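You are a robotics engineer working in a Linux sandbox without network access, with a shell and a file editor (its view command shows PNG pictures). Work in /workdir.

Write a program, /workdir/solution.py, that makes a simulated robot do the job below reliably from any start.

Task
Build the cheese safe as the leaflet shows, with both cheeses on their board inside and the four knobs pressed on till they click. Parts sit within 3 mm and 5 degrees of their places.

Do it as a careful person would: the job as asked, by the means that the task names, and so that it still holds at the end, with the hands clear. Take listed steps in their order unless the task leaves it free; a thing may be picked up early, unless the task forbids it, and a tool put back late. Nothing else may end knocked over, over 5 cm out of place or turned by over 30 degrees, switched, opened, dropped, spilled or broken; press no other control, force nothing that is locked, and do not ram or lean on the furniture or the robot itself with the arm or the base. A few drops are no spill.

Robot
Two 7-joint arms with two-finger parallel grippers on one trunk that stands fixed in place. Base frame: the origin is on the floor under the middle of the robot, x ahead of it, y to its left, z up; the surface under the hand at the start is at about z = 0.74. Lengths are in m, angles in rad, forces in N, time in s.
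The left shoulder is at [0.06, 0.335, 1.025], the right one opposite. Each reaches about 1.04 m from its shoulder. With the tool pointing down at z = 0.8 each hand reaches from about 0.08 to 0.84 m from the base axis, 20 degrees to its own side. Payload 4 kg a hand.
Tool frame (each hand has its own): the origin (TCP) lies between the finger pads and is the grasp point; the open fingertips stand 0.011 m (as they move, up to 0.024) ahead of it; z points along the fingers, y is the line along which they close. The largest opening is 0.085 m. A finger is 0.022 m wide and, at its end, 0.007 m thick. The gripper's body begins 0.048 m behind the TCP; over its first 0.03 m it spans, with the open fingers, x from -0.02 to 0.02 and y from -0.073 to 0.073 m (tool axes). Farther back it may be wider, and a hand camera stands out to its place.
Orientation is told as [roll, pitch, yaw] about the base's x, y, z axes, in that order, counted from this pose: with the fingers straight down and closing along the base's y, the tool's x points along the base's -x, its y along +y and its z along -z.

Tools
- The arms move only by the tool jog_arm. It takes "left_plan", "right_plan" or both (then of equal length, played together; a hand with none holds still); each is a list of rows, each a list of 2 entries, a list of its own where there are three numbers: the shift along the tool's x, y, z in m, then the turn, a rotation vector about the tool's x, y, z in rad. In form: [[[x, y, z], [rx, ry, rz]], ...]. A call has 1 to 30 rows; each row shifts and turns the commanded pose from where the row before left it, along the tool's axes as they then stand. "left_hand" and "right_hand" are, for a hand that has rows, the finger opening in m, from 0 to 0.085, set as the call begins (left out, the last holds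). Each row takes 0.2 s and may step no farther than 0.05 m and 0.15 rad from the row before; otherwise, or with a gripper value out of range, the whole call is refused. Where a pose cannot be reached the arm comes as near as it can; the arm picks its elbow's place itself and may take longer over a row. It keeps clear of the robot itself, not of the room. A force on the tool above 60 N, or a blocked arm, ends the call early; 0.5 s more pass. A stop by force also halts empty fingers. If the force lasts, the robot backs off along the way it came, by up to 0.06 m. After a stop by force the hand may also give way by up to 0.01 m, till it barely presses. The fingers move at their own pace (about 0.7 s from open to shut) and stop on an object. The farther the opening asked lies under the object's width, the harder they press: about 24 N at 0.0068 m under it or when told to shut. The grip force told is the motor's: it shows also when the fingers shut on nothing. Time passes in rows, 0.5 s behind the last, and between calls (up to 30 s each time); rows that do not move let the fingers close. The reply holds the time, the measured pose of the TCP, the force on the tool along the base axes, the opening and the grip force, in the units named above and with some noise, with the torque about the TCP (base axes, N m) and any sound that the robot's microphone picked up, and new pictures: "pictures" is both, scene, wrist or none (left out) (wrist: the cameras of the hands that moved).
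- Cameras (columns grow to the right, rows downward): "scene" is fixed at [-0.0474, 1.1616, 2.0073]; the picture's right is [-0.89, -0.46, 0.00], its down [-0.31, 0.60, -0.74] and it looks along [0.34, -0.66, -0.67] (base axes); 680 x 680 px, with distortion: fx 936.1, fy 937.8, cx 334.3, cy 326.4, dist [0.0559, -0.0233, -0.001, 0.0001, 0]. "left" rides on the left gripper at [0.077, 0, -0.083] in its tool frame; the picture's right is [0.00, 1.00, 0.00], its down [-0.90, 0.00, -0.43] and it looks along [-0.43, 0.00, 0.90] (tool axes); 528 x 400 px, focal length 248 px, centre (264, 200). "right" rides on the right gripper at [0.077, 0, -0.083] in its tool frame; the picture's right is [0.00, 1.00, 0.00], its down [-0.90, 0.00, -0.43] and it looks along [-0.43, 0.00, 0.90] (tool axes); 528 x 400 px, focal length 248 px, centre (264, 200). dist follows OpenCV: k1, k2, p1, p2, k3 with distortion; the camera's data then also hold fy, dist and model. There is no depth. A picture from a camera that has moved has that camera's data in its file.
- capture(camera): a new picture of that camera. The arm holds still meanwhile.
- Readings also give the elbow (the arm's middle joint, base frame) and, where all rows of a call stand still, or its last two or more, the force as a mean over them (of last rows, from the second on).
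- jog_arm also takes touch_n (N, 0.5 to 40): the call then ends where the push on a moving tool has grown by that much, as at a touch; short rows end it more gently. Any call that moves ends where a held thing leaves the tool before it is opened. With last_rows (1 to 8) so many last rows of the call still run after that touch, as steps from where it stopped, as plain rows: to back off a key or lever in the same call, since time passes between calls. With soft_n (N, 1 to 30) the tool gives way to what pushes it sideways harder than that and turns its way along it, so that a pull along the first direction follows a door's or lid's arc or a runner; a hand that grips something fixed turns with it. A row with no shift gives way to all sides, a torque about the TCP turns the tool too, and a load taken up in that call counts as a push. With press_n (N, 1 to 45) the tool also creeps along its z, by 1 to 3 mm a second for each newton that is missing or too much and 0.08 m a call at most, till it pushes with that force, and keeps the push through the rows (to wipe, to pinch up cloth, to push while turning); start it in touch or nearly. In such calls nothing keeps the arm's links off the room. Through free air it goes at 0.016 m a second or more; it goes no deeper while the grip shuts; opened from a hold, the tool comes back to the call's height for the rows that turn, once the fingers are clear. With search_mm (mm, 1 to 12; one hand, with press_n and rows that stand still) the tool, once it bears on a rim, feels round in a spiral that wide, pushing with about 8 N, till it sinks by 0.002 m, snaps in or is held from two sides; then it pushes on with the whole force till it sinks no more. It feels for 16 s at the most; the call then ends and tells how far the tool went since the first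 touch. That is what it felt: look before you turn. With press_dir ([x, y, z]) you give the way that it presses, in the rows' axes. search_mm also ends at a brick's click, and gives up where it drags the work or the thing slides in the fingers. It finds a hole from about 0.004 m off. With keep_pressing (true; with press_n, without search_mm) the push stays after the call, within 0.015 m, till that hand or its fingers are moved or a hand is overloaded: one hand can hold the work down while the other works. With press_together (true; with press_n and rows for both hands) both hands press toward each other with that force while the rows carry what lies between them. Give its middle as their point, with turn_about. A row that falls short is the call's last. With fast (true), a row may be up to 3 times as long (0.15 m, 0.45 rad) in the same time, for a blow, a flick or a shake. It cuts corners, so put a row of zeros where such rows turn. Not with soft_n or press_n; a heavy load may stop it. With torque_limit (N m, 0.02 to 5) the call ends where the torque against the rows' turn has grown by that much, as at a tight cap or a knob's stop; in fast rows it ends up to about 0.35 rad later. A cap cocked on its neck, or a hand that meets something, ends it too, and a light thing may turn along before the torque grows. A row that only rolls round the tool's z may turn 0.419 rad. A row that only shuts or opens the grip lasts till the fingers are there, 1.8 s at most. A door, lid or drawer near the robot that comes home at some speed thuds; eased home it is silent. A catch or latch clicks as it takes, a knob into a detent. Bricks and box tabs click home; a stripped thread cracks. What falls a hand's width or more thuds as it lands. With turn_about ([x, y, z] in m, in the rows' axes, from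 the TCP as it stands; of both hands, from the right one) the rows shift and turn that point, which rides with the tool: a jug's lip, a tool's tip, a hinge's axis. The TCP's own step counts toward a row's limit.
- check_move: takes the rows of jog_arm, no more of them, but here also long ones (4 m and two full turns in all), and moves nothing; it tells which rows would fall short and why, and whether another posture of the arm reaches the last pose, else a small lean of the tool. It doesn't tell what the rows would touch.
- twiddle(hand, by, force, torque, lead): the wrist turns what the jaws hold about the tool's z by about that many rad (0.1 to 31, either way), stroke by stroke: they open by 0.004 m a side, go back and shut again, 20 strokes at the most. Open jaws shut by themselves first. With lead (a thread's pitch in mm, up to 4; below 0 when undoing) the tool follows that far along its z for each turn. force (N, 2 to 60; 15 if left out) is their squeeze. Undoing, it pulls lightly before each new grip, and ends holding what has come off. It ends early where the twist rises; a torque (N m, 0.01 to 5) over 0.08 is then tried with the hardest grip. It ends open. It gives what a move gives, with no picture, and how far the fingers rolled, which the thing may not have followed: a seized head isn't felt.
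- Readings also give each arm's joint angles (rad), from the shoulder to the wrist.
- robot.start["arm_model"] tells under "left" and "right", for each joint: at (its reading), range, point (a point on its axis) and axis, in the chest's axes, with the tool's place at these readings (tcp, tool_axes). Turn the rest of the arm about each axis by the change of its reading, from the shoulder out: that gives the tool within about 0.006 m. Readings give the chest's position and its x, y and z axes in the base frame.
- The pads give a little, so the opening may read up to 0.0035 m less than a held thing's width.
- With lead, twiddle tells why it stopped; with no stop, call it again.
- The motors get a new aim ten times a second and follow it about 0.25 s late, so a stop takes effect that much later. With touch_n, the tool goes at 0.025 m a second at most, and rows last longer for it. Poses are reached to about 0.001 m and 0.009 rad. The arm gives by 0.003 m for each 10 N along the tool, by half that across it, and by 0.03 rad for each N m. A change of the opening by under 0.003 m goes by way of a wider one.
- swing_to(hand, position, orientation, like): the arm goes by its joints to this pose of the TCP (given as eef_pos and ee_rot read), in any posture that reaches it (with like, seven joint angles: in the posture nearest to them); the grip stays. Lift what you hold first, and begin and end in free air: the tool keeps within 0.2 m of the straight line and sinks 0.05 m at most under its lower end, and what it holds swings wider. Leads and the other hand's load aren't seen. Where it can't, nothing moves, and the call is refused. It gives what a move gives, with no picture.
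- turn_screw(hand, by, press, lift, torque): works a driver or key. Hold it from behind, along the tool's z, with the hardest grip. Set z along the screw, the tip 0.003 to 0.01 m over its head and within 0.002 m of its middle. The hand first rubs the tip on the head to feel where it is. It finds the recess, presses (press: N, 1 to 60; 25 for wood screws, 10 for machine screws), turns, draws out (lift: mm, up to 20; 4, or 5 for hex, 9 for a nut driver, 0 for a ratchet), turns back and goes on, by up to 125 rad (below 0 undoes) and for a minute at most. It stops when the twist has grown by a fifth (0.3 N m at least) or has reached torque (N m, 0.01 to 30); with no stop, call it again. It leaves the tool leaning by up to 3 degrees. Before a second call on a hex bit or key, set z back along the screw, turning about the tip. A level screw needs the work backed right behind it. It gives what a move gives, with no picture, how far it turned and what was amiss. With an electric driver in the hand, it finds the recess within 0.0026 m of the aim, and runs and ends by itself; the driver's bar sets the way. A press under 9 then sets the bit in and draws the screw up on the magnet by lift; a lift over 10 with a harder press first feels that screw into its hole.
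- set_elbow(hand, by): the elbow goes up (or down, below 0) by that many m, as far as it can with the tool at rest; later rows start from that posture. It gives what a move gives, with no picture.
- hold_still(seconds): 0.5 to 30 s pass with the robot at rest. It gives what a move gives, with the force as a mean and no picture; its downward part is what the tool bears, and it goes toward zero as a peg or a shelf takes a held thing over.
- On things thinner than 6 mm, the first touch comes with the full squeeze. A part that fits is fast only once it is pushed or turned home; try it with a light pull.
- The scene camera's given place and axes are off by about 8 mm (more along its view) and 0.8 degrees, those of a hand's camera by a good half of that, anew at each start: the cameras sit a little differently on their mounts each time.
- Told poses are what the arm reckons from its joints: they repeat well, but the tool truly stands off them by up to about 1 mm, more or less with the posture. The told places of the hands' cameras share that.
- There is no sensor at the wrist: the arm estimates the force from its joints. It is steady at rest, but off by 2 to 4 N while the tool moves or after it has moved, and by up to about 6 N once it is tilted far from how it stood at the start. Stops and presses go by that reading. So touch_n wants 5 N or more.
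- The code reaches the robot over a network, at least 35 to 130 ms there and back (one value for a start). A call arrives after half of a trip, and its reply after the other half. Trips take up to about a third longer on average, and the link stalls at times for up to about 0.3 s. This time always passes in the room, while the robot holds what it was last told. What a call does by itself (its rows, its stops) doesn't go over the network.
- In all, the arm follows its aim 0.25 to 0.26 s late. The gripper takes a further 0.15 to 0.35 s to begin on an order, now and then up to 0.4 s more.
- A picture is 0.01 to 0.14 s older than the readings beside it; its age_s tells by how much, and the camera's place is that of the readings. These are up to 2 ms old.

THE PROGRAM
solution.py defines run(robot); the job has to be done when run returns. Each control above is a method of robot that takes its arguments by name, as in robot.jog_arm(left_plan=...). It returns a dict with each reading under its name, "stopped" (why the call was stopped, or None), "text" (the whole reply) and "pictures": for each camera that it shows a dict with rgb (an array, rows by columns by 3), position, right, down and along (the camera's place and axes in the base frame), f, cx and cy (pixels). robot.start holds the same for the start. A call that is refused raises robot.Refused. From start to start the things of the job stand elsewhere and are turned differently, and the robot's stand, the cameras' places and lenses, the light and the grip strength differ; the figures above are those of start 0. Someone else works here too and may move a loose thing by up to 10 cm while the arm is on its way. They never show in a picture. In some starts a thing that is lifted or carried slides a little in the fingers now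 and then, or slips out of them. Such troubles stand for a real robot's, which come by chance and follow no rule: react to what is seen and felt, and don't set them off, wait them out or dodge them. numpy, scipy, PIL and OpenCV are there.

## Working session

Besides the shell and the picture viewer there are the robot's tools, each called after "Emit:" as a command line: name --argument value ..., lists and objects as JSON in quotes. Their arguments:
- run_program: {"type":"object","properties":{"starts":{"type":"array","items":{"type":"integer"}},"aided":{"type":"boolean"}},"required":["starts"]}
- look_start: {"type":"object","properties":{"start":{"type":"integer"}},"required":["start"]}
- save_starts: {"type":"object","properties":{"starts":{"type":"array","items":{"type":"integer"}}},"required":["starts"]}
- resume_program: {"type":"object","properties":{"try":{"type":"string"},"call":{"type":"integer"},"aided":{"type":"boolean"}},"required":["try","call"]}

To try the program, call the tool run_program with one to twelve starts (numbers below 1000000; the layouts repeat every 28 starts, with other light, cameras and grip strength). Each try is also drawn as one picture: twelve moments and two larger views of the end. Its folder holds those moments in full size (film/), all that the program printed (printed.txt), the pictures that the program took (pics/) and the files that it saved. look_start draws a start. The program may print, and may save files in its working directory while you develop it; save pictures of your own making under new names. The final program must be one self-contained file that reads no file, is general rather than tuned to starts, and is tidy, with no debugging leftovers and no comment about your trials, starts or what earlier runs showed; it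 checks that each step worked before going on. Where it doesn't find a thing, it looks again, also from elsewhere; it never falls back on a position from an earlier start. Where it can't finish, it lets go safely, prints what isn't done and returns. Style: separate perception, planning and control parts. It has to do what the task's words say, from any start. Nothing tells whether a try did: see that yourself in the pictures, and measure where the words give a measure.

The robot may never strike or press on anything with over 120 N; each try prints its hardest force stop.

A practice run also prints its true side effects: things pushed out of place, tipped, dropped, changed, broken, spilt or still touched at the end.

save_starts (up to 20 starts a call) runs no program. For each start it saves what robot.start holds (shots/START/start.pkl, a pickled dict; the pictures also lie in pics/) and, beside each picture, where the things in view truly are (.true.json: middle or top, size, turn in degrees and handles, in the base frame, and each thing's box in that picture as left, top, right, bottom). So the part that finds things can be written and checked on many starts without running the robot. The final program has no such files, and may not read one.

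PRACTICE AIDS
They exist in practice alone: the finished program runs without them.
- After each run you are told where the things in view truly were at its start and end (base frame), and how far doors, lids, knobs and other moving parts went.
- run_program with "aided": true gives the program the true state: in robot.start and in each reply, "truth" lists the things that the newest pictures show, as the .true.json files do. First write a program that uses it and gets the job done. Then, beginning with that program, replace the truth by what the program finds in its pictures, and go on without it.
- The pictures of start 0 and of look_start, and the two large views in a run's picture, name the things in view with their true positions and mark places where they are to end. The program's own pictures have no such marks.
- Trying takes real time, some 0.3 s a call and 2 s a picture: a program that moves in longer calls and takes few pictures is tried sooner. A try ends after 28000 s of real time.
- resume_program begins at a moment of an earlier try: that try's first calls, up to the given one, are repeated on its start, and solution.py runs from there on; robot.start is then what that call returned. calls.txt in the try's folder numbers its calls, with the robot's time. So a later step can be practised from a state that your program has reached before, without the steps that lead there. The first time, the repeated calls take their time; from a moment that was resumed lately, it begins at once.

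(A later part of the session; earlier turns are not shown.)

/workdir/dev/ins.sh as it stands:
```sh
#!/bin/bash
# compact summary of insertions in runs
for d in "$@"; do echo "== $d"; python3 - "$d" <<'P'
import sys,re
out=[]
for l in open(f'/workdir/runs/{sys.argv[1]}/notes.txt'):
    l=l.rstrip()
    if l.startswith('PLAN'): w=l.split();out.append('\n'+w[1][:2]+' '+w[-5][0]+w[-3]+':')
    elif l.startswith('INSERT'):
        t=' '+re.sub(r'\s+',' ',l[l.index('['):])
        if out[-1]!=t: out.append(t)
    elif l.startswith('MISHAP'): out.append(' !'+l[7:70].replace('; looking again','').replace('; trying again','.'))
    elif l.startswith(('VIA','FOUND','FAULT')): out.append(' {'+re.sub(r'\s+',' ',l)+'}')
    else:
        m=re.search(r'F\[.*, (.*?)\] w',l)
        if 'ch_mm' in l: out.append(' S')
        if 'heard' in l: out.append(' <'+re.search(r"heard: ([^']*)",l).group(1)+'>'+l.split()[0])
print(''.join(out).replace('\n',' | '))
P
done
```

Emit:
run_program --starts '[246,247,248,249,250,251,252,253,254,255,256,257]' --aided true

```text
start 246: the program ran to its end; ended at 1978 s after 513 calls; force stops 0; side effects: none; picture: runs/039_start246/film.png
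truly, at the start (base frame, m): cheese safe base middle [0.585, -0.042, 0.757], turned 160.0 degrees; corner post middle [0.438, 0.315, 0.811], turned -80.0 degrees; corner post middle [0.446, 0.266, 0.811], turned -80.0 degrees; corner post middle [0.455, 0.217, 0.811], turned -80.0 degrees; corner post middle [0.464, 0.167, 0.811], turned -80.0 degrees; short gauze panel middle [0.599, -0.28, 0.792], turned -90.0 degrees; short gauze panel middle [0.639, -0.279, 0.792], turned -90.0 degrees; long gauze panel middle [0.679, -0.279, 0.792], turned -90.0 degrees; long gauze panel middle [0.719, -0.279, 0.792], turned -90.0 degrees; cheese board middle [0.539, -0.498, 0.758], turned 177.0 degrees; small goat cheese middle [0.469, -0.297, 0.755], turned -145.0 degrees; small goat cheese middle [0.682, -0.453, 0.755], turned -107.0 degrees; cheese safe roof middle [0.633, 0.239, 0.761], turned 2.0 degrees; wooden knob middle [0.411, 0.08, 0.753], turned 10.0 degrees; wooden knob middle [0.538, 0.354, 0.753], turned 17.0 degrees; wooden knob middle [0.477, 0.437, 0.753], turned -121.0 degrees
truly, at the end (base frame, m): cheese safe base middle [0.585, -0.042, 0.757], turned 160.0 degrees; corner post middle [0.49, -0.067, 0.816], turned -20.0 degrees; corner post middle [0.529, 0.038, 0.816], turned -110.0 degrees; corner post middle [0.679, -0.018, 0.816], turned 160.0 degrees; short gauze panel middle [0.659, -0.07, 0.813], turned 70.0 degrees; short gauze panel middle [0.51, -0.015, 0.813], turned -110.0 degrees; long gauze panel middle [0.604, 0.01, 0.813], turned 159.0 degrees; cheese board middle [0.584, -0.042, 0.787], turned 160.0 degrees; cheese safe roof middle [0.585, -0.043, 0.88], turned -20.0 degrees; wooden knob middle [0.005, 0.181, 0.057], turned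 76.0 degrees; wooden knob middle [0.538, 0.354, 0.753], turned 17.0 degrees; wooden knob middle [0.477, 0.437, 0.753], turned -121.0 degrees; wooden knob middle [0.646, 0.448, 0.753], turned 79.0 degrees
58 the cheese slipped out; looking again
93 the post fell out of the fingers; looking again
140 the post needs a closer look; looking again
174 the post fell out of the fingers; looking again
201 the post needs a closer look; looking again
233 the short panel fell out of the fingers; looking again
380 the knob fell out of the fingers; looking again
511 stopping: the knob is nowhere to be found
513 not in place: knob, knob, knob, knob
513 calls 513 real 2248 cpu 471

start 247: the program ran to its end; ended at 1474 s after 424 calls; force stops 0; side effects: none; picture: runs/039_start247/film.png
truly, at the start (base frame, m): cheese safe base middle [0.503, -0.153, 0.757], turned -88.0 degrees; corner post middle [0.555, 0.19, 0.811], turned -105.0 degrees; corner post middle [0.543, 0.141, 0.811], turned -105.0 degrees; corner post middle [0.53, 0.093, 0.811], turned -105.0 degrees; corner post middle [0.517, 0.045, 0.811], turned -105.0 degrees; short gauze panel middle [0.535, -0.435, 0.792], turned -63.0 degrees; short gauze panel middle [0.571, -0.417, 0.792], turned -63.0 degrees; long gauze panel middle [0.607, -0.399, 0.792], turned -63.0 degrees; long gauze panel middle [0.643, -0.381, 0.792], turned -63.0 degrees; cheese board middle [0.76, -0.228, 0.758], turned -84.0 degrees; small goat cheese middle [0.589, -0.564, 0.755], turned 118.0 degrees; small goat cheese middle [0.641, -0.159, 0.755], turned 18.0 degrees; cheese safe roof middle [0.794, 0.29, 0.761], turned -77.0 degrees; wooden knob middle [0.553, 0.256, 0.753], turned 167.0 degrees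; wooden knob middle [0.48, 0.256, 0.753], turned -67.0 degrees; wooden knob middle [0.534, 0.315, 0.753], turned 81.0 degrees
truly, at the end (base frame, m): cheese safe base middle [0.502, -0.145, 0.757], turned -86.0 degrees; corner post middle [0.44, -0.07, 0.817], turned -86.0 degrees; corner post middle [0.563, -0.221, 0.817], turned 96.0 degrees; corner post middle [0.452, -0.229, 0.816], turned 5.0 degrees; short gauze panel middle [0.507, -0.225, 0.813], turned 5.0 degrees; long gauze panel middle [0.557, -0.14, 0.813], turned -86.0 degrees; long gauze panel middle [0.445, -0.15, 0.813], turned 94.0 degrees; cheese board middle [0.503, -0.146, 0.787], turned -86.0 degrees; small goat cheese middle [0.505, -0.179, 0.793], turned 83.0 degrees; cheese safe roof middle [0.502, -0.144, 0.88], turned -86.0 degrees; wooden knob middle [0.44, -0.07, 0.882], turned 156.0 degrees; wooden knob middle [0.563, -0.22, 0.882], turned -123.0 degrees; wooden knob middle [0.452, -0.229, 0.882], turned 10.0 degrees; wooden knob middle [0.551, -0.061, 0.882], turned -41.0 degrees; panel holder middle [0.589, -0.408, 0.754], turned -63.0 degrees
71 the post fell out of the fingers; looking again
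118 the post needs a closer look; looking again
204 the short panel fell out of the fingers; looking again
271 the long panel fell out of the fingers; looking again
424 the cheese safe is built
424 calls 424 real 1919 cpu 350

start 248: the program ran to its end; ended at 1323 s after 408 calls; force stops 0; side effects: none; picture: runs/039_start248/film.png
truly, at the start (base frame, m): cheese safe base middle [0.748, -0.147, 0.757], turned -170.0 degrees; corner post middle [0.558, 0.106, 0.811], turned -108.0 degrees; corner post middle [0.543, 0.058, 0.811], turned -108.0 degrees; corner post middle [0.528, 0.011, 0.811], turned -108.0 degrees; corner post middle [0.513, -0.037, 0.811], turned -108.0 degrees; short gauze panel middle [0.628, -0.361, 0.792], turned -115.0 degrees; short gauze panel middle [0.665, -0.378, 0.792], turned -115.0 degrees; long gauze panel middle [0.701, -0.395, 0.792], turned -115.0 degrees; long gauze panel middle [0.737, -0.413, 0.792], turned -115.0 degrees; cheese board middle [0.551, -0.164, 0.758], turned -70.0 degrees; small goat cheese middle [0.529, -0.424, 0.755], turned -52.0 degrees; small goat cheese middle [0.729, -0.595, 0.755], turned 171.0 degrees; cheese safe roof middle [0.736, 0.121, 0.761], turned 97.0 degrees; wooden knob middle [0.927, 0.076, 0.753], turned -50.0 degrees; wooden knob middle [0.789, 0.297, 0.753], turned -97.0 degrees; wooden knob middle [0.748, 0.305, 0.753], turned 89.0 degrees
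truly, at the end (base frame, m): cheese safe base middle [0.623, -0.178, 0.757], turned -170.0 degrees; corner post middle [0.692, -0.109, 0.816], turned -170.0 degrees; corner post middle [0.535, -0.137, 0.817], turned -80.0 degrees; corner post middle [0.553, -0.247, 0.816], turned 10.0 degrees; short gauze panel middle [0.545, -0.192, 0.813], turned -80.0 degrees; long gauze panel middle [0.632, -0.233, 0.813], turned -170.0 degrees; long gauze panel middle [0.614, -0.123, 0.813], turned -170.0 degrees; cheese safe roof middle [0.623, -0.179, 0.88], turned 10.0 degrees; wooden knob middle [0.535, -0.137, 0.882], turned -25.0 degrees; wooden knob middle [0.553, -0.247, 0.882], turned 167.0 degrees; wooden knob middle [0.692, -0.109, 0.882], turned 55.0 degrees; wooden knob middle [0.711, -0.22, 0.882], turned 25.0 degrees
58 the cheese isn't where it was; looking again
101 the post fell out of the fingers; looking again
132 the post fell out of the fingers; looking again
153 the post fell out of the fingers; looking again
178 the post needs a closer look; looking again
408 the cheese safe is built
408 calls 408 real 1413 cpu 193

start 249: the program ran to its end; ended at 1501 s after 445 calls; force stops 0; side effects: none; picture: runs/039_start249/film.png
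truly, at the start (base frame, m): cheese safe base middle [0.554, -0.145, 0.757], turned -14.0 degrees; corner post middle [0.532, 0.191, 0.811], turned -91.0 degrees; corner post middle [0.531, 0.141, 0.811], turned -91.0 degrees; corner post middle [0.531, 0.091, 0.811], turned -91.0 degrees; corner post middle [0.53, 0.041, 0.811], turned -91.0 degrees; short gauze panel middle [0.652, -0.372, 0.792], turned -80.0 degrees; short gauze panel middle [0.691, -0.365, 0.792], turned -80.0 degrees; long gauze panel middle [0.73, -0.357, 0.792], turned -80.0 degrees; long gauze panel middle [0.77, -0.35, 0.792], turned -80.0 degrees; cheese board middle [0.507, -0.352, 0.758], turned -48.0 degrees; small goat cheese middle [0.554, -0.564, 0.755], turned 5.0 degrees; small goat cheese middle [0.699, -0.538, 0.755], turned 49.0 degrees; cheese safe roof middle [0.722, 0.184, 0.761], turned -80.0 degrees; wooden knob middle [0.683, 0.034, 0.753], turned 21.0 degrees; wooden knob middle [0.454, 0.111, 0.753], turned -125.0 degrees; wooden knob middle [0.65, 0.358, 0.753], turned 50.0 degrees
truly, at the end (base frame, m): cheese safe base middle [0.554, -0.145, 0.757], turned -14.0 degrees; corner post middle [0.463, -0.181, 0.817], turned -14.0 degrees; long gauze panel middle [0.542, -0.2, 0.813], turned -14.0 degrees; cheese board middle [0.555, -0.145, 0.787], turned -14.0 degrees; small goat cheese middle [0.523, -0.137, 0.793], turned 36.0 degrees; cheese safe roof middle [0.554, -0.146, 0.88], turned 166.0 degrees; wooden knob middle [0.619, -0.219, 0.882], turned -7.0 degrees; wooden knob middle [0.645, -0.11, 0.882], turned -138.0 degrees; wooden knob middle [0.49, -0.072, 0.882], turned -24.0 degrees; wooden knob middle [0.464, -0.181, 0.882], turned -150.0 degrees
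70 the post fell out of the fingers; looking again
123 the post needs a closer look; looking again
191 the short panel fell out of the fingers; looking again
272 the long panel fell out of the fingers; looking again
445 the cheese safe is built
445 calls 445 real 1813 cpu 281

start 250: the program ran to its end; ended at 1262 s after 400 calls; force stops 0; side effects: none; picture: runs/039_start250/film.png
truly, at the start (base frame, m): cheese safe base middle [0.629, -0.154, 0.757], turned -178.0 degrees; corner post middle [0.459, 0.173, 0.811], turned -65.0 degrees; corner post middle [0.48, 0.128, 0.811], turned -65.0 degrees; corner post middle [0.502, 0.082, 0.811], turned -65.0 degrees; corner post middle [0.523, 0.037, 0.811], turned -65.0 degrees; short gauze panel middle [0.643, -0.344, 0.792], turned -110.0 degrees; short gauze panel middle [0.68, -0.357, 0.792], turned -110.0 degrees; long gauze panel middle [0.718, -0.371, 0.792], turned -110.0 degrees; long gauze panel middle [0.756, -0.385, 0.792], turned -110.0 degrees; cheese board middle [0.509, -0.411, 0.758], turned -32.0 degrees; small goat cheese middle [0.636, -0.534, 0.755], turned 43.0 degrees; small goat cheese middle [0.919, -0.537, 0.755], turned -139.0 degrees; cheese safe roof middle [0.711, 0.142, 0.761], turned -149.0 degrees; wooden knob middle [0.596, 0.304, 0.753], turned -3.0 degrees; wooden knob middle [0.524, 0.268, 0.753], turned -39.0 degrees; wooden knob middle [0.738, 0.372, 0.753], turned 26.0 degrees
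truly, at the end (base frame, m): cheese safe base middle [0.629, -0.154, 0.757], turned -178.0 degrees; corner post middle [0.708, -0.096, 0.816], turned -178.0 degrees; corner post middle [0.551, -0.213, 0.816], turned 2.0 degrees; short gauze panel middle [0.71, -0.151, 0.813], turned -88.0 degrees; short gauze panel middle [0.55, -0.157, 0.813], turned 92.0 degrees; long gauze panel middle [0.631, -0.21, 0.813], turned -178.0 degrees; long gauze panel middle [0.627, -0.098, 0.813], turned -178.0 degrees; cheese board middle [0.63, -0.154, 0.787], turned 2.0 degrees; small goat cheese middle [0.664, -0.153, 0.793], turned 60.0 degrees; cheese safe roof middle [0.63, -0.154, 0.88], turned -178.0 degrees; wooden knob middle [0.708, -0.096, 0.882], turned -2.0 degrees; wooden knob middle [0.711, -0.207, 0.882], turned -67.0 degrees; wooden knob middle [0.551, -0.213, 0.882], turned -77.0 degrees; wooden knob middle [0.548, -0.101, 0.882], turned 12.0 degrees
94 the post fell out of the fingers; looking again
158 the short panel fell out of the fingers; looking again
229 the long panel fell out of the fingers; looking again
364 the knob isn't where it was; looking again
400 the cheese safe is built
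400 calls 400 real 1317 cpu 172

start 251: the program did not end by itself; ended at 959 s after 253 calls; force stops 0; side effects: cs panel1 on the floor; picture: runs/039_start251/film.png
truly, at the start (base frame, m): cheese safe base middle [0.501, -0.159, 0.757], turned 149.0 degrees; corner post middle [0.443, 0.194, 0.811], turned -112.0 degrees; corner post middle [0.424, 0.147, 0.811], turned -112.0 degrees; corner post middle [0.405, 0.101, 0.811], turned -112.0 degrees; corner post middle [0.386, 0.055, 0.811], turned -112.0 degrees; short gauze panel middle [0.567, -0.405, 0.792], turned -92.0 degrees; short gauze panel middle [0.607, -0.406, 0.792], turned -92.0 degrees; long gauze panel middle [0.647, -0.408, 0.792], turned -92.0 degrees; long gauze panel middle [0.687, -0.409, 0.792], turned -92.0 degrees; cheese board middle [0.436, -0.378, 0.758], turned -25.0 degrees; small goat cheese middle [0.391, -0.498, 0.755], turned 128.0 degrees; small goat cheese middle [0.497, -0.512, 0.755], turned -29.0 degrees; cheese safe roof middle [0.627, 0.117, 0.761], turned -92.0 degrees; wooden knob middle [0.542, 0.268, 0.753], turned 148.0 degrees; wooden knob middle [0.512, 0.377, 0.753], turned -152.0 degrees; wooden knob middle [0.605, 0.356, 0.753], turned -156.0 degrees
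truly, at the end (base frame, m): cheese safe base middle [0.501, -0.159, 0.757], turned 149.0 degrees; corner post middle [0.599, -0.153, 0.816], turned 149.0 degrees; corner post middle [0.54, -0.249, 0.816], turned 58.0 degrees; corner post middle [0.462, -0.07, 0.816], turned -121.0 degrees; corner post middle [0.404, -0.165, 0.816], turned -31.0 degrees; short gauze panel middle [0.569, -0.201, 0.813], turned 59.0 degrees; short gauze panel middle [0.388, -0.876, 0.044], turned -60.0 degrees; long gauze panel middle [0.647, -0.408, 0.792], turned -91.0 degrees; long gauze panel middle [0.687, -0.409, 0.792], turned -91.0 degrees; cheese board middle [0.502, -0.159, 0.787], turned -32.0 degrees; small goat cheese middle [0.531, -0.176, 0.793], turned 142.0 degrees; small goat cheese middle [0.473, -0.142, 0.793], turned -1.0 degrees; cheese safe roof middle [0.627, 0.117, 0.761], turned -92.0 degrees; wooden knob middle [0.542, 0.268, 0.753], turned 148.0 degrees; wooden knob middle [0.512, 0.377, 0.753], turned -152.0 degrees; wooden knob middle [0.605, 0.356, 0.753], turned -156.0 degrees
151 the short panel fell out of the fingers; looking again

start 252: the program ran to its end; ended at 1416 s after 409 calls; force stops 0; side effects: none; picture: runs/039_start252/film.png
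truly, at the start (base frame, m): cheese safe base middle [0.496, -0.152, 0.757], turned -88.0 degrees; corner post middle [0.493, 0.169, 0.811], turned -94.0 degrees; corner post middle [0.489, 0.119, 0.811], turned -94.0 degrees; corner post middle [0.486, 0.069, 0.811], turned -94.0 degrees; corner post middle [0.483, 0.019, 0.811], turned -94.0 degrees; short gauze panel middle [0.561, -0.377, 0.792], turned -95.0 degrees; short gauze panel middle [0.601, -0.381, 0.792], turned -95.0 degrees; long gauze panel middle [0.641, -0.384, 0.792], turned -95.0 degrees; long gauze panel middle [0.681, -0.388, 0.792], turned -95.0 degrees; cheese board middle [0.66, -0.07, 0.758], turned 85.0 degrees; small goat cheese middle [0.845, -0.498, 0.755], turned 128.0 degrees; small goat cheese middle [0.7, -0.565, 0.755], turned 81.0 degrees; cheese safe roof middle [0.643, 0.126, 0.761], turned -85.0 degrees; wooden knob middle [0.852, 0.199, 0.753], turned -37.0 degrees; wooden knob middle [0.755, 0.292, 0.753], turned 162.0 degrees; wooden knob middle [0.653, 0.399, 0.753], turned -153.0 degrees
truly, at the end (base frame, m): cheese safe base middle [0.499, -0.153, 0.757], turned -89.0 degrees; corner post middle [0.557, -0.232, 0.817], turned 92.0 degrees; corner post middle [0.446, -0.235, 0.816], turned 1.0 degrees; short gauze panel middle [0.502, -0.233, 0.813], turned -179.0 degrees; long gauze panel middle [0.555, -0.152, 0.813], turned -89.0 degrees; cheese board middle [0.5, -0.153, 0.787], turned 91.0 degrees; small goat cheese middle [0.501, -0.186, 0.793], turned 172.0 degrees; cheese safe roof middle [0.499, -0.153, 0.88], turned -89.0 degrees; wooden knob middle [0.441, -0.075, 0.882], turned -96.0 degrees; wooden knob middle [0.557, -0.232, 0.882], turned 148.0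 degrees; wooden knob middle [0.446, -0.235, 0.882], turned 117.0 degrees; wooden knob middle [0.553, -0.072, 0.882], turned 81.0 degrees
155 the short panel fell out of the fingers; looking again
206 the long panel fell out of the fingers; looking again
225 the long panel fell out of the fingers; looking again
357 the knob isn't where it was; looking again
409 the cheese safe is built
409 calls 409 real 1601 cpu 254

start 253: the program ran to its end; ended at 1521 s after 450 calls; force stops 0; side effects: none; picture: runs/039_start253/film.png
truly, at the start (base frame, m): cheese safe base middle [0.692, -0.174, 0.757], turned 10.0 degrees; corner post middle [0.575, 0.221, 0.811], turned -90.0 degrees; corner post middle [0.575, 0.171, 0.811], turned -90.0 degrees; corner post middle [0.575, 0.121, 0.811], turned -90.0 degrees; corner post middle [0.574, 0.071, 0.811], turned -90.0 degrees; short gauze panel middle [0.694, -0.398, 0.792], turned -98.0 degrees; short gauze panel middle [0.734, -0.404, 0.792], turned -98.0 degrees; long gauze panel middle [0.774, -0.41, 0.792], turned -98.0 degrees; long gauze panel middle [0.813, -0.415, 0.792], turned -98.0 degrees; cheese board middle [0.509, -0.167, 0.758], turned 95.0 degrees; small goat cheese middle [0.722, -0.646, 0.755], turned 20.0 degrees; small goat cheese middle [0.505, -0.384, 0.755], turned -161.0 degrees; cheese safe roof middle [0.698, 0.089, 0.761], turned -89.0 degrees; wooden knob middle [0.578, -0.049, 0.753], turned 71.0 degrees; wooden knob middle [0.813, 0.046, 0.753], turned -4.0 degrees; wooden knob middle [0.497, 0.102, 0.753], turned 6.0 degrees
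truly, at the end (base frame, m): cheese safe base middle [0.625, -0.189, 0.757], turned 10.0 degrees; corner post middle [0.537, -0.148, 0.816], turned -80.0 degrees; corner post middle [0.557, -0.259, 0.816], turned 11.0 degrees; corner post middle [0.575, 0.221, 0.811], turned 179.0 degrees; corner post middle [0.694, -0.12, 0.816], turned -170.0 degrees; short gauze panel middle [0.561, 0.325, 0.743], turned -139.0 degrees; short gauze panel middle [0.733, -0.406, 0.792], turned -98.0 degrees; long gauze panel middle [0.776, -0.412, 0.792], turned -98.0 degrees; long gauze panel middle [0.814, -0.417, 0.792], turned -98.0 degrees; cheese board middle [0.625, -0.191, 0.787], turned 10.0 degrees; small goat cheese middle [0.592, -0.197, 0.793], turned 60.0 degrees; small goat cheese middle [0.659, -0.185, 0.793], turned -152.0 degrees; cheese safe roof middle [0.698, 0.089, 0.761], turned -89.0 degrees; wooden knob middle [0.578, -0.049, 0.753], turned 71.0 degrees; wooden knob middle [0.813, 0.046, 0.753], turned -4.0 degrees; wooden knob middle [0.497, 0.102, 0.753], turned 6.0 degrees
88 the post fell out of the fingers; looking again
162 the short panel fell out of the fingers; looking again
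198 the fingers missed the short panel; looking again
222 the fingers missed the short panel; looking again
283 the short panel slipped out; looking again
450     old = getattr(cls, name); setattr(cls, name, lambda s, *a, **k: g(old, s, *a, **k))
                                                                    ~^^^^^^^^^^^^^^^^^
  File "solution.py", line 2760, in _
    return old(s, plan)
  File "solution.py", line 2458, in bring
    self.insert(plan)
    ~~~~~~~~~~~^^^^^^
  File "solution.py", line 2413, in insert
    if not self.try_seat(plan, skew):
           ~~~~~~~~~~~~~^^^^^^^^^^^^
  File "solution.py", line 2398, in try_seat
    self.see_seat(seat)
    ~~~~~~~~~~~~~^^^^^^
  File "solution.py", line 2323, in see_seat
    self.bench.track_guide(guide.part, guide.drawn, self.arm.view)
    ~~~~~~~~~~~~~~~~~~~~~~^^^^^^^^^^^^^^^^^^^^^^^^^^^^^^^^^^^^^^^^
  File "solution.py", line 1077, in track_guide
    change = drawn @ inverse(guide.pose)
                             ^^^^^^^^^^
AttributeError: 'NoneType' object has no attribute 'pose'

450 calls 450 real 1590 cpu 255

start 254: the program ran to its end; ended at 2634 s after 663 calls; force stops 0; side effects: none; picture: runs/039_start254/film.png
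truly, at the start (base frame, m): cheese safe base middle [0.612, -0.201, 0.757], turned -149.0 degrees; corner post middle [0.509, 0.12, 0.811], turned -96.0 degrees; corner post middle [0.503, 0.071, 0.811], turned -96.0 degrees; corner post middle [0.498, 0.021, 0.811], turned -96.0 degrees; corner post middle [0.493, -0.029, 0.811], turned -96.0 degrees; short gauze panel middle [0.595, -0.438, 0.792], turned -89.0 degrees; short gauze panel middle [0.635, -0.437, 0.792], turned -89.0 degrees; long gauze panel middle [0.675, -0.437, 0.792], turned -89.0 degrees; long gauze panel middle [0.715, -0.437, 0.792], turned -89.0 degrees; cheese board middle [0.479, -0.502, 0.758], turned -44.0 degrees; small goat cheese middle [0.648, -0.64, 0.755], turned 114.0 degrees; small goat cheese middle [0.455, -0.37, 0.755], turned 135.0 degrees; cheese safe roof middle [0.719, 0.06, 0.761], turned -81.0 degrees; wooden knob middle [0.409, 0.039, 0.753], turned 75.0 degrees; wooden knob middle [0.673, 0.203, 0.753], turned 47.0 degrees; wooden knob middle [0.867, 0.132, 0.753], turned -115.0 degrees
truly, at the end (base frame, m): cheese safe base middle [0.612, -0.201, 0.757], turned -149.0 degrees; corner post middle [0.71, -0.207, 0.816], turned 121.0 degrees; corner post middle [0.652, -0.111, 0.816], turned -149.0 degrees; corner post middle [0.513, -0.196, 0.817], turned -59.0 degrees; corner post middle [0.571, -0.292, 0.817], turned 32.0 degrees; short gauze panel middle [0.681, -0.159, 0.813], turned -59.0 degrees; short gauze panel middle [0.541, -0.243, 0.813], turned -58.0 degrees; long gauze panel middle [0.642, -0.248, 0.813], turned 31.0 degrees; long gauze panel middle [0.601, -0.186, 0.81], turned 17.0 degrees; cheese board middle [0.613, -0.203, 0.787], turned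 31.0 degrees; small goat cheese middle [0.584, -0.221, 0.793], turned 162.0 degrees; small goat cheese middle [0.644, -0.188, 0.793], turned 167.0 degrees; cheese safe roof middle [0.719, 0.06, 0.761], turned -81.0 degrees; wooden knob middle [0.409, 0.039, 0.753], turned 75.0 degrees; wooden knob middle [0.673, 0.203, 0.753], turned 47.0 degrees; wooden knob middle [0.867, 0.132, 0.753], turned -115.0 degrees
115 the post fell out of the fingers; looking again
160 the short panel fell out of the fingers; looking again
275 the long panel fell out of the fingers; looking again
299 the fingers missed the long panel; looking again
327 the fingers missed the long panel; looking again
390 the fingers missed the long panel; looking again
436 the fingers missed the long panel; looking again
450 no cheese can be brought to its place; looking again
462 no cheese can be brought to its place; looking again
474 no cheese can be brought to its place; looking again
505 no cheese can be brought to its place; looking again
516 no cheese can be brought to its place; looking again
528 no cheese can be brought to its place; looking again
540 no cheese can be brought to its place; looking again
571 no cheese can be brought to its place; looking again
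582 no cheese can be brought to its place; looking again
594 no cheese can be brought to its place; looking again
606 no cheese can be brought to its place; looking again
637 no cheese can be brought to its place; looking again
649 no cheese can be brought to its place; looking again
661 stopping: giving up on a cheese
663 not in place: cheese, long panel, roof, knob, knob, knob, knob
663 calls 663 real 2458 cpu 588

start 255: the program ran to its end; ended at 1386 s after 420 calls; force stops 0; side effects: none; picture: runs/039_start255/film.png
truly, at the start (base frame, m): cheese safe base middle [0.617, -0.151, 0.757], turned -87.0 degrees; corner post middle [0.444, 0.149, 0.811], turned -76.0 degrees; corner post middle [0.456, 0.1, 0.811], turned -76.0 degrees; corner post middle [0.468, 0.052, 0.811], turned -76.0 degrees; corner post middle [0.48, 0.003, 0.811], turned -76.0 degrees; short gauze panel middle [0.54, -0.364, 0.792], turned -93.0 degrees; short gauze panel middle [0.58, -0.366, 0.792], turned -93.0 degrees; long gauze panel middle [0.62, -0.368, 0.792], turned -93.0 degrees; long gauze panel middle [0.659, -0.37, 0.792], turned -93.0 degrees; cheese board middle [0.427, -0.319, 0.758], turned 152.0 degrees; small goat cheese middle [0.556, -0.559, 0.755], turned 3.0 degrees; small goat cheese middle [0.771, -0.558, 0.755], turned -121.0 degrees; cheese safe roof middle [0.632, 0.138, 0.761], turned -78.0 degrees; wooden knob middle [0.452, 0.292, 0.753], turned 76.0 degrees; wooden knob middle [0.471, 0.211, 0.753], turned -70.0 degrees; wooden knob middle [0.636, 0.363, 0.753], turned -140.0 degrees
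truly, at the end (base frame, m): cheese safe base middle [0.617, -0.151, 0.757], turned -87.0 degrees; corner post middle [0.558, -0.074, 0.817], turned -87.0 degrees; corner post middle [0.565, -0.233, 0.816], turned 1.0 degrees; short gauze panel middle [0.621, -0.231, 0.813], turned 3.0 degrees; long gauze panel middle [0.562, -0.153, 0.813], turned 93.0 degrees; cheese safe roof middle [0.618, -0.151, 0.88], turned -87.0 degrees; wooden knob middle [0.67, -0.068, 0.882], turned 18.0 degrees; wooden knob middle [0.558, -0.074, 0.882], turned 148.0 degrees; panel holder middle [0.598, -0.367, 0.754], turned -93.0 degrees
103 the post fell out of the fingers; looking again
134 the post fell out of the fingers; looking again
172 the post needs a closer look; looking again
274 the long panel fell out of the fingers; looking again
420 the cheese safe is built
420 calls 420 real 1668 cpu 255

start 256: the program ran to its end; ended at 1697 s after 495 calls; force stops 0; side effects: none; picture: runs/039_start256/film.png
truly, at the start (base frame, m): cheese safe base middle [0.493, -0.034, 0.757], turned 5.0 degrees; corner post middle [0.494, 0.304, 0.811], turned -115.0 degrees; corner post middle [0.473, 0.259, 0.811], turned -115.0 degrees; corner post middle [0.452, 0.213, 0.811], turned -115.0 degrees; corner post middle [0.431, 0.168, 0.811], turned -115.0 degrees; short gauze panel middle [0.599, -0.247, 0.792], turned -79.0 degrees; short gauze panel middle [0.638, -0.239, 0.792], turned -79.0 degrees; long gauze panel middle [0.678, -0.232, 0.792], turned -79.0 degrees; long gauze panel middle [0.717, -0.224, 0.792], turned -79.0 degrees; cheese board middle [0.478, -0.283, 0.758], turned -138.0 degrees; small goat cheese middle [0.617, -0.501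, 0.755], turned -75.0 degrees; small goat cheese middle [0.614, -0.384, 0.755], turned 4.0 degrees; cheese safe roof middle [0.637, 0.251, 0.761], turned -91.0 degrees; wooden knob middle [0.773, 0.468, 0.753], turned -56.0 degrees; wooden knob middle [0.423, 0.392, 0.753], turned 165.0 degrees; wooden knob middle [0.787, 0.37, 0.753], turned 156.0 degrees
truly, at the end (base frame, m): cheese safe base middle [0.493, -0.034, 0.757], turned 5.0 degrees; corner post middle [0.577, -0.084, 0.817], turned 95.0 degrees; corner post middle [0.408, 0.015, 0.817], turned -85.0 degrees; corner post middle [0.418, -0.097, 0.816], turned 5.0 degrees; long gauze panel middle [0.498, -0.091, 0.813], turned 5.0 degrees; cheese board middle [0.494, -0.034, 0.787], turned -175.0 degrees; small goat cheese middle [0.46, -0.037, 0.793], turned 84.0 degrees; cheese safe roof middle [0.493, -0.034, 0.88], turned -175.0 degrees; wooden knob middle [0.418, -0.097, 0.882], turned -156.0 degrees; wooden knob middle [0.568, 0.028, 0.882], turned 140.0 degrees; wooden knob middle [0.408, 0.015, 0.882], turned 145.0 degrees; wooden knob middle [0.577, -0.084, 0.882], turned -27.0 degrees
86 the post fell out of the fingers; looking again
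152 the short panel fell out of the fingers; looking again
191 the short panel fell out of the fingers; looking again
230 the fingers missed the short panel; looking again
254 the fingers missed the short panel; looking again
495 the cheese safe is built
495 calls 495 real 1957 cpu 341

start 257: the program ran to its end; ended at 1497 s after 434 calls; force stops 0; side effects: none; picture: runs/039_start257/film.png
truly, at the start (base frame, m): cheese safe base middle [0.442, -0.137, 0.757], turned -179.0 degrees; corner post middle [0.428, 0.241, 0.811], turned -84.0 degrees; corner post middle [0.434, 0.191, 0.811], turned -84.0 degrees; corner post middle [0.439, 0.141, 0.811], turned -84.0 degrees; corner post middle [0.444, 0.092, 0.811], turned -84.0 degrees; short gauze panel middle [0.519, -0.359, 0.792], turned -77.0 degrees; short gauze panel middle [0.558, -0.35, 0.792], turned -77.0 degrees; long gauze panel middle [0.597, -0.341, 0.792], turned -77.0 degrees; long gauze panel middle [0.636, -0.332, 0.792], turned -77.0 degrees; cheese board middle [0.632, -0.543, 0.758], turned -139.0 degrees; small goat cheese middle [0.386, -0.541, 0.755], turned -28.0 degrees; small goat cheese middle [0.738, -0.42, 0.755], turned -28.0 degrees; cheese safe roof middle [0.586, 0.191, 0.761], turned -84.0 degrees; wooden knob middle [0.507, 0.356, 0.753], turned 40.0 degrees; wooden knob middle [0.613, 0.343, 0.753], turned 143.0 degrees; wooden knob middle [0.528, 0.036, 0.753], turned -59.0 degrees
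truly, at the end (base frame, m): cheese safe base middle [0.442, -0.137, 0.757], turned -179.0 degrees; corner post middle [0.523, -0.192, 0.817], turned 91.0 degrees; corner post middle [0.521, -0.08, 0.816], turned -179.0 degrees; corner post middle [0.361, -0.083, 0.817], turned -90.0 degrees; corner post middle [0.363, -0.195, 0.816], turned 1.0 degrees; long gauze panel middle [0.443, -0.193, 0.813], turned 1.0 degrees; long gauze panel middle [0.441, -0.082, 0.813], turned 1.0 degrees; cheese board middle [0.442, -0.137, 0.787], turned -179.0 degrees; small goat cheese middle [0.41, -0.138, 0.793], turned 3.0 degrees; small goat cheese middle [0.477, -0.137, 0.793], turned -12.0 degrees; cheese safe roof middle [0.441, -0.138, 0.88], turned -179.0 degrees; wooden knob middle [0.361, -0.083, 0.882], turned -49.0 degrees; wooden knob middle [0.521, -0.08, 0.882], turned 114.0 degrees; wooden knob middle [0.523, -0.192, 0.882], turned -69.0 degrees; wooden knob middle [0.363, -0.195, 0.882], turned 14.0 degrees; panel holder middle [0.577, -0.346, 0.754], turned -77.0 degrees
68 the post fell out of the fingers; looking again
117 the post needs a closer look; looking again
184 the short panel fell out of the fingers; looking again
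288 the long panel fell out of the fingers; looking again
434 the cheese safe is built
434 calls 434 real 1908 cpu 365
```

```bash
cd /workdir/runs; ls -la 039_start251 | head -20; tail -5 039_start251/printed.txt | cut -c1-300; tail -12 039_start251/calls.txt | cut -c1-200; free -m; ../dev/ins.sh 039_start253 039_start254 | cut -c1-2500
```

```text
total 1408
drwxr-xr-x   4 agent agent    4096 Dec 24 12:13 .
drwxr-xr-x 198 agent agent    4096 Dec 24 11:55 ..
-rw-r--r--   1 agent agent    4987 Jan  1  1970 calls.txt
drwxr-xr-x   2 agent agent    4096 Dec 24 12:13 film
-rw-r--r--   1 agent agent 1257295 Jan  1  1970 film.png
drwxr-xr-x   2 agent agent   12288 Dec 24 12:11 pics
-rw-r--r--   1 agent agent      59 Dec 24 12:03 printed.txt
-rw-r--r--   1 agent agent  146621 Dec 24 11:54 solution.py
151 the short panel fell out of the fingers; looking again
242 921.5 s jog_arm
243 926.9 s swing_to
244 928.1 s jog_arm
245 930.3 s jog_arm
246 933.6 s jog_arm
247 934.6 s jog_arm
248 940.3 s jog_arm
249 941.3 s jog_arm
250 942.3 s jog_arm
251 955.4 s swing_to
252 956.5 s jog_arm
253 958.8 s jog_arm
               total        used        free      shared  buff/cache   available
Mem:            3984         395        3390          13         461        3589
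Swap:              0           0           0
== 039_start253
 {FAULTS {'random': [3, 0, 3, 11], 'long panel 2': 'drop', 'post 2': 'drop', 'short panel 1': 'drop'}} | bo r0: [0.3 0.7 0.5] {VIA slide base [-0.068 -0.018 0. ]} | ch r0: [ 0.3 -0.4 -0.2] | ch r5: [0.2 0. 0.1] | po r0: [-0.3 -0.6 0.8] | po r0: {FAULT drop at 7/13} !the post fell out of the fingers {FOUND post True [ 0.653 -0.053 0.804] tilt 0 fallen False holder None} {FOUND post True [ 0.653 -0.053 0.804] tilt 0 fallen False holder None} | po r0: [0.4 0.2 0.8] | po r-5: [-0.6 -0.3 0.6] | po l0: [-1. 0.2 -0.2] | sh r0: {FAULT drop at 7/15} <thud>162 !the short panel fell out of the fingers {FOUND short panel True [ 0.71 -0.321 0.77 ] tilt 87 fallen True holder None} {FOUND short panel True [ 0.71 -0.321 0.77 ] tilt 87 fallen True holder None} | sh l-35: {VIA base [ 0.704 -0.176 0.769] tilt 0.0 giver right pitch -90 cost 1.29h25 pinch 1 at [0.66 0.1 0.85]} !the fingers missed the short panel {FOUND short panel True [ 0.709 -0.321 0.77 ] tilt 87 fallen True holder None} | sh l-35: {VIA base [ 0.704 -0.176 0.769] tilt 0.0 giver right pitch 0 cost 1.30h5 pinch 1 at [0.59 0.1 0.84]} !the fingers missed the short panel {FOUND short panel True [ 0.699 -0.313 0.769] tilt 70 fallen True holder None} {VIA poke short panel right [0.048 0.013 0. ]} {FOUND short panel True [ 0.747 -0.31 0.771] tilt 88 fallen True holder None} | po r15: {VIA post rack [0.575 0.221 0.748] tilt 0.0} [-0.8 0.1 0.7] | sh l-35: {VIA base [ 0.704 -0.176 0.769] tilt 0.0 giver right pitch 0 cost 1.66h5 pinch -1 at [0.55 0.09 0.84]} !the short panel slipped out {FOUND short panel True [ 0.747 -0.309 0.77 ] tilt 82 fallen True holder None} | po r15: [-0. -0.2 0.2] {VIA poke short panel right [-0.017 0.01 0. ]} {FOUND short panel True [ 0.747 -0.309 0.77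 ] tilt 82 fallen True holder None} {VIA poke short panel right [-0.017 0.01 0. ]} {FOUND short panel True [ 0.746 -0.309 0.769] tilt 84 fallen True holder None} {VIA poke short panel right [-0.017 0.01 0. ]} {FOUND short panel True [ 0.746 -0.309 0.768] tilt 84 fallen True holder None} {VIA poke short panel right [-0.017 0.01 0. ]} {FOUND short panel True [ 0.745 -0.31 0.768] tilt 88 fallen True holder None} | po r15: {VIA post rack [0.576 0.221 0.748] tilt 0.0} [-0.3 -0.2 0.7] | sh l-35: {VIA base [ 0.704 -0.175 0.769] tilt 0.0 giver right pitch 0 cost 1.29h5 pinch 1 at [0.56 0.1 0.84]} [-0.2 -0.2 -2.5] !    old = getattr(cls, name); setattr(cls, name, lambda s, *a, 
== 039_start254
 {FAULTS {'random': [3, 0, 3, 11], 'post 4': 'drop', 'long panel 2': 'drop', 'short panel 1': 'drop'}} | bo r0: [-0.5 0.7 0.7] | ch r0: [0.6 0.3 0.1] | ch r0: [-0.6 -0.2 -0. ] | po r0: [ 0.6 -0.7 0.7] | po r0: [0.1 0.3 0.8] | po r0: [-0.3 -0.2 -0.2] | po r0: {FAULT drop at 4/13} !the post fell out of the fingers {FOUND post True [ 0.506 -0.071 0.804] tilt 0 fallen False holder None} {FOUND post True [ 0.507 -0.071 0.805] tilt 0 fallen False holder None} | po r0: [-0.3 -0.3 0.1] | sh r0: {FAULT drop at 1/19} !the short panel fell out of the fingers {FOUND short panel True [ 0.553 -0.428 0.76 ] tilt 67 fallen True holder None} {FOUND short panel True [ 0.553 -0.428 0.76 ] tilt 67 fallen True holder None} | sh l-25: {VIA base [ 0.68 -0.158 0.77 ] tilt 0.0 giver right pitch 0 cost 1.42h5 pinch -1 at [0.63 0.1 0.82]} [0.7 0.2 0.7] | sh r0: [-0.4 0.3 0.9] | lo r0: [ 0.6 0.3 -0.3] | lo r0: {FAULT drop at 12/19} !the long panel fell out of the fingers {FOUND long panel True [ 0.614 -0.197 0.811] tilt 88 fallen True holder None} | lo r0: {VIA base [ 0.584 -0.152 0.77 ] tilt 0.0 giver left pitch 0 cost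 1.28h5 pinch -1 at [0.62 0.14 0.83]} !the fingers missed the long panel {FOUND long panel True [ 0.603 -0.184 0.811] tilt 42 fallen True holder None} | lo r0: {VIA base [ 0.583 -0.153 0.77 ] tilt 0.0 giver left pitch 0 cost 3.11h5 pinch 1 at [0.62 0.14 0.83]} !the fingers missed the long panel {FOUND long panel True [ 0.604 -0.187 0.811] tilt 58 fallen True holder None} {VIA poke long panel left [-0.055 0.095 0. ]} {FOUND long panel True [ 0.601 -0.183 0.808] tilt 47 fallen True holder None} {FOUND long panel True [ 0.601 -0.182 0.808] tilt 47 fallen True holder None} | lo r0: {VIA base [ 0.584 -0.152 0.77 ] tilt 0.0 giver left pitch 0 cost 2.71h5 pinch -1 at [0.62 0.14 0.83]} !the fingers missed the long panel {FOUND long panel True [ 0.603 -0.185 0.811] tilt 40 fallen True holder None} | lo r0: {VIA base [ 0.583 -0.152 0.77 ] tilt 0.0 giver left pitch 0 cost 3.16h5 pinch -1 at [0.6 0.14 0.83]} !the fingers missed the long panel {FOUND long panel True [ 0.602 -0.185 0.812] tilt 40 fallen True holder None} !no cheese can be brought to its place {FOUND cheese True [ 0.643 -0.187 0.794] tilt 0 fallen False holder base} !no cheese can be brought to its place {FOUND cheese True [ 0.644 -0.187 0.794] tilt 0 fallen False holder base} !no cheese can be brought to its place {FOUND cheese True [ 0.643 -0.187 0.794] tilt 0 fallen False holder base} !no cheese can be brought to 
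```

```bash
cd /workdir/dev; sed -n 260,345p src/30_perception.py; echo ......; sed -n 640,751p src/30_perception.py
```

```text
        self.clues = [Clues(bench, thing, view) for view in views]
        self.paint = self.random.permutation(self.shape.paint) - self.shape.centre
        self.edges = self.random.permutation(self.shape.edges) - np.r_[self.shape.centre, 0, 0, 0]

    def scores(self, rotations, centres, blur, count=None):
        """How much the views speak for the thing, for each rotation and place of its centre, by so many samples."""
        def turned_by(vectors):
            stacked = (rotations.reshape(-1, 3) @ vectors[:count].T).reshape(len(rotations), 3, -1)
            return stacked.swapaxes(1, 2).astype(np.float32)

        centres, ways = centres[:, None].astype(np.float32), turned_by(self.edges[:, 3:])
        paint, edges = turned_by(self.paint) + centres, turned_by(self.edges[:, :3]) + centres
        return sum(clues.read(paint, None, blur).mean(axis=1)
                   + 3 * clues.read(edges, ways, blur).sum(axis=1) / max(edges.shape[1], 1) for clues in self.clues)

    def credit(self, place):
        return self.scores(place[None, :3, :3], apply(place, self.shape.centre)[None], 1.5)[0]

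    def above_table(self, rotations, centres):
        hull = self.shape.hoops[::3] if self.shape.symmetry == 0 else box_corners(self.shape.boxes[0])
        lowest = self.floor - (rotations[:, 2] @ (hull - self.shape.centre).T).min(axis=1)
        return np.c_[centres[:, :2], np.maximum(centres[:, 2], lowest)]

    def scatter(self, clues, count):
        """Random poses, most of them low and with a level edge, that put some of the paint on a promising pixel."""
        random, view, weights = self.random, clues.view, clues.leads.ravel().astype(float)
        chosen = random.choice(len(weights), count, p=weights / weights.sum())
        heights = self.floor + 0.18 * random.random(count) ** 2.5
        hits = view.meet(np.c_[chosen % view.size[0], chosen // view.size[0]], heights)
        quarters = np.c_[random.integers(2, size=count), random.integers(4, size=count), 4 * random.random(count)]
        askew = random.normal(size=(count, 3)) * random.choice((0, 0, 0.2), (count, 1))
        quarters[:, 1] += random.random(count) * (random.random(count) < 0.5)
        rotations = (Rotation.from_rotvec(askew) * Rotation.from_euler("zxz", quarters * np.pi / 2)).as_matrix()
        spots = random.choice(self.paint, count)
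        return rotations, self.above_table(rotations, hits - np.einsum("nij,nj->ni", rotations, spots))

    def distinct(self, rotations, centres, scores, count, distance):
        """The indices of the best few poses of which no two are alike."""
        spreads = rotations * self.shape.size ** 2 @ rotations.swapaxes(1, 2) / (4 * self.shape.size.max())
        order = np.argsort(-scores)[:6000]
        traits, kept = np.c_[centres, spreads.reshape(-1, 9)][order], []
        while len(order) and len(kept) < count:
            kept.append(order[0])
            apart = np.linalg.norm(traits - traits[0], axis=1) > distance
            order, traits = order[apart], traits[apart]
        return kept

    def search(self):
        """The poses that suit the views best."""
        shares = np.sqrt([clues.leads.sum() for clues in self.clues])
        counts = shares / shares.sum() * (250000 if self.shape.symmetry else 30000)
        seeds = [self.scatter(clues, int(count) + 1) for clues, count in zip(self.clues, counts)]
        rotations, centres = map(np.concatenate, zip(*seeds))
        scores = np.concatenate([self.scores(rotations[at:at + 9999], centres[at:at + 9999], 5, 16)
                                 for at in range(0, len(centres), 9999)])
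        for spread, blur, count in ((9, 5, 400), (7, 4, 300), (5, 3, 200), (4, 3, 100), (3, 2, 50), (2, 1.5, 30)):
            best = self.distinct(rotations, centres, scores, count, 10 * MM)
            rotations, centres = rotations[best], centres[best]
            for _ in range(3):
                rotations, centres = np.repeat(rotations, 24, axis=0), np.repeat(centres, 24, axis=0)
                steps = self.random.normal(size=(len(centres), 6)) * spread * MM
                steps[::24] = 0
                rotations = rotations @ Rotation.from_rotvec(steps[:, 3:] / self.shape.radii / 2).as_matrix()
                centres = self.above_table(rotations, centres + steps[:, :3] / 2)
                scores = self.scores(rotations, centres, blur, 48)
                best = scores.reshape(-1, 24).argmax(axis=1) + np.arange(0, len(scores), 24)
                rotations, centres, scores = rotations[best], centres[best], scores[best]
        best = self.distinct(rotations, centres, scores, 5, 12 * MM)
        return [self.centred(centres[index], rotations[index]) for index in best if scores[index] > 0.4 * scores.max()]

    def centred(self, centre, rotation):
        return pose(centre, rotation) @ pose(-self.shape.centre)

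    def guises(self, place):
        """The poses at a place that the colours can't tell apart."""
        if self.shape.symmetry:
            ends = [place] if self.shape.reversible else [place, place @ self.shape.flip]
            quarters = range(4 if self.shape is POST else 1)
            return [end @ upright(yaw=quarter * np.pi / 2) for end in ends for quarter in quarters]
        lying = [turn(yaw * DEG * Z) @ turn(85 * DEG * X) for yaw in range(0, 360, 24)]
        centre = apply(place, self.shape.centre)
        return [place] + [self.centred(centre, attitude) for attitude in (np.eye(3), turn(np.pi * X), *lying)]


class Edges:
    """The edges that a view should show of some things, and the picture's contrast across each sample of them."""
......

    def accept(self, thing, likely, unlikely, lead=0.1):
        """Moves a thing by the likely fit, unless the other one is better by some lead; gives the chosen fit."""
        lead *= 0.5 if likely.bad else 1.5 if thing.holder else 1
        found = unlikely if unlikely.good and unlikely.support > likely.support + lead else likely
        if found.good:
            self.move(thing, found.change)
        return found

    def support_at(self, part, place, views, slack=SEATED):
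        """How well the views agree with a part at a certain pose."""
        return fit([Thing(part.name, part.shape, place)], views, self.besides(part), place, slack).merit

    def track_guide(self, guide, drawn, view):
        """Refits a part that guides another, starting from its drawn place, if enough of it is in view."""
        change = drawn @ inverse(guide.pose)
        found = fit([guide.moved(change)], [view], self.besides(guide), drawn, SEATED)
        if found.good and found.samples >= 40:
            guide.pose = found.change @ drawn

    def discord(self, thing, view):
        """The fit of a thing, which one arm has measured, to a view from the other arm."""
        group = self.family(thing)
        return fit(group, [view], self.besides(*group), pose(group[-1].centre), OTHER_ARM)

    def relocate(self, thing, views, distance):
        """Searches the views for a thing that has been moved by up to that distance; tells whether it is found."""
        group = self.family(thing)
        reach = distance + np.linalg.norm(thing.shape.size[:2]) / 2
        found = self.find(group, views, self.besides(*group), (thing.centre[:2] - reach, thing.centre[:2] + reach))
        if found.merit > LIKELY:
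            self.move(thing, found.change)
        return found.merit > LIKELY

    def sightings(self, part, views, swarm):
        """Where a part may be, each place with its merit: in its haunts, upright on the table, or lying in any way."""
        others, shape = self.besides(part), part.shape
        for holder, offset in (part.haunt, *part.haunts):
            trial = Thing(part.name, shape, holder.pose @ offset if holder else offset, holder)
            slacks = (SEATED, ASKEW) if holder or tilt_of(trial.pose) > 0.1 else (UNMOVED, ON_TABLE)
            found = self.accept(trial, *[fit([trial], views, others, trial.pose, slack) for slack in slacks])
            yield found.merit + (0.1 if holder else 0.02), trial
        if not shape.slender:
            trial = Thing(part.name, shape, upright(z=self.height))
            found = self.find([trial], views, others)
            yield found.merit + 0.02, trial.moved(found.change)
        slack = np.r_[np.full(3, 2.5 * MM), 2.5 * MM / shape.radii]
        for guise in itertools.chain(*map(swarm.guises, swarm.search())):
            trial = Thing(part.name, shape, guise)
            for _ in range(2):
                found = fit([trial], views, others, trial.pose @ pose(shape.centre), slack)
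                trial = trial.moved(found.change)
            yield found.merit, trial

    def has_room(self, trial, others):
        """Whether a part can be at a pose: over the table, not where its twin is, and not sunk into other things."""
        if trial.skin[:, 2].min() < self.height - 4 * MM or self.margin(trial.centre) < 0:
            return False
        if trial.holder or trial.shape.symmetry:
            twins = [other for other in others if other.shape is trial.shape]
            return all(np.linalg.norm(twin.centre - trial.centre) > 5 * MM for twin in twins)
        return all(other.distance(trial.centre) > trial.shape.size.min() / 2 - 3 * MM for other in others)

    def recover(self, part, views):
        """Searches the views for a part that may have fallen; tells whether it is found.

        A faint sighting will do where other views have shown the same. A cheese on its side leans toward its top.
        """
        def near(points, distance):
            return any(np.linalg.norm(trial.centre - point) < distance for point in points)

        swarm, best, most = Swarm(self, part, views), None, 0.45
        glimpses = [point for point, view in part.glimpses if view not in views]
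        for merit, trial in self.sightings(part, views, swarm):
            credit = swarm.credit(trial.pose)
            worth = merit + 0.1 * credit + 0.18 * near(glimpses, 7 * MM) - 0.2 * near(part.mirages, 0.03)
            telling = merit > FOUND and (credit > 0.5 or not part.shape.symmetry)
            if telling and worth > most and self.has_room(trial, self.besides(part)):
                best, most = trial, worth
        part.glimpses += ((best.centre, views[0]),) if best else ()
        if most < 0.68:
            return False
        rise = best.pose[2, 2] * (-1 if part.shape is CHEESE and abs(best.pose[2, 2]) < 0.5 else 1)
        part.pose = best.pose @ part.shape.flip if part.shape.reversible and rise < 0 else best.pose
        standing = tilt_of(part.pose) < 0.2 and part.skin[:, 2].min() < self.height + 3 * MM
        part.holder, part.fallen = best.holder, not (standing or best.holder)
        if part.shape is POST:
            self.face_grooves(part, views)
        if not part.holder:
            self.track(part, views)
        return True

    def misses(self, thing, views):
        """Whether a thing isn't where it should be; unless its holder keeps it fast, it is refitted too."""
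        if not thing.holder or thing.shape is CHEESE:
            return self.track(thing, views).bad
        found = fit([thing], views, self.besides(thing), thing.pose, SEATED)
        return found.samples >= 50 and found.support < GONE

    def review(self, views, distance=0.5):
        """Brings all things that the views show up to date; tells which of those that are astray it can't find."""
        for thing in self.named("base", "post rack", "panel rack", "leaflet"):
            if thing.astray or self.misses(thing, views):
                thing.astray &= not (self.track(thing, views).merit > LIKELY or self.relocate(thing, views, distance))
        doubtful = [part for part in self.named(*PARTS) if not part.astray and self.misses(part, views)]
        for part in self.named(*PARTS):
            part.astray = part.astray and not self.recover(part, views)
        missing = [thing.name for thing in self.things if thing.astray]
        for part in doubtful:
            if not (missing and part.holder) and self.misses(part, views):
                self.recover(part, views)
        return missing
```

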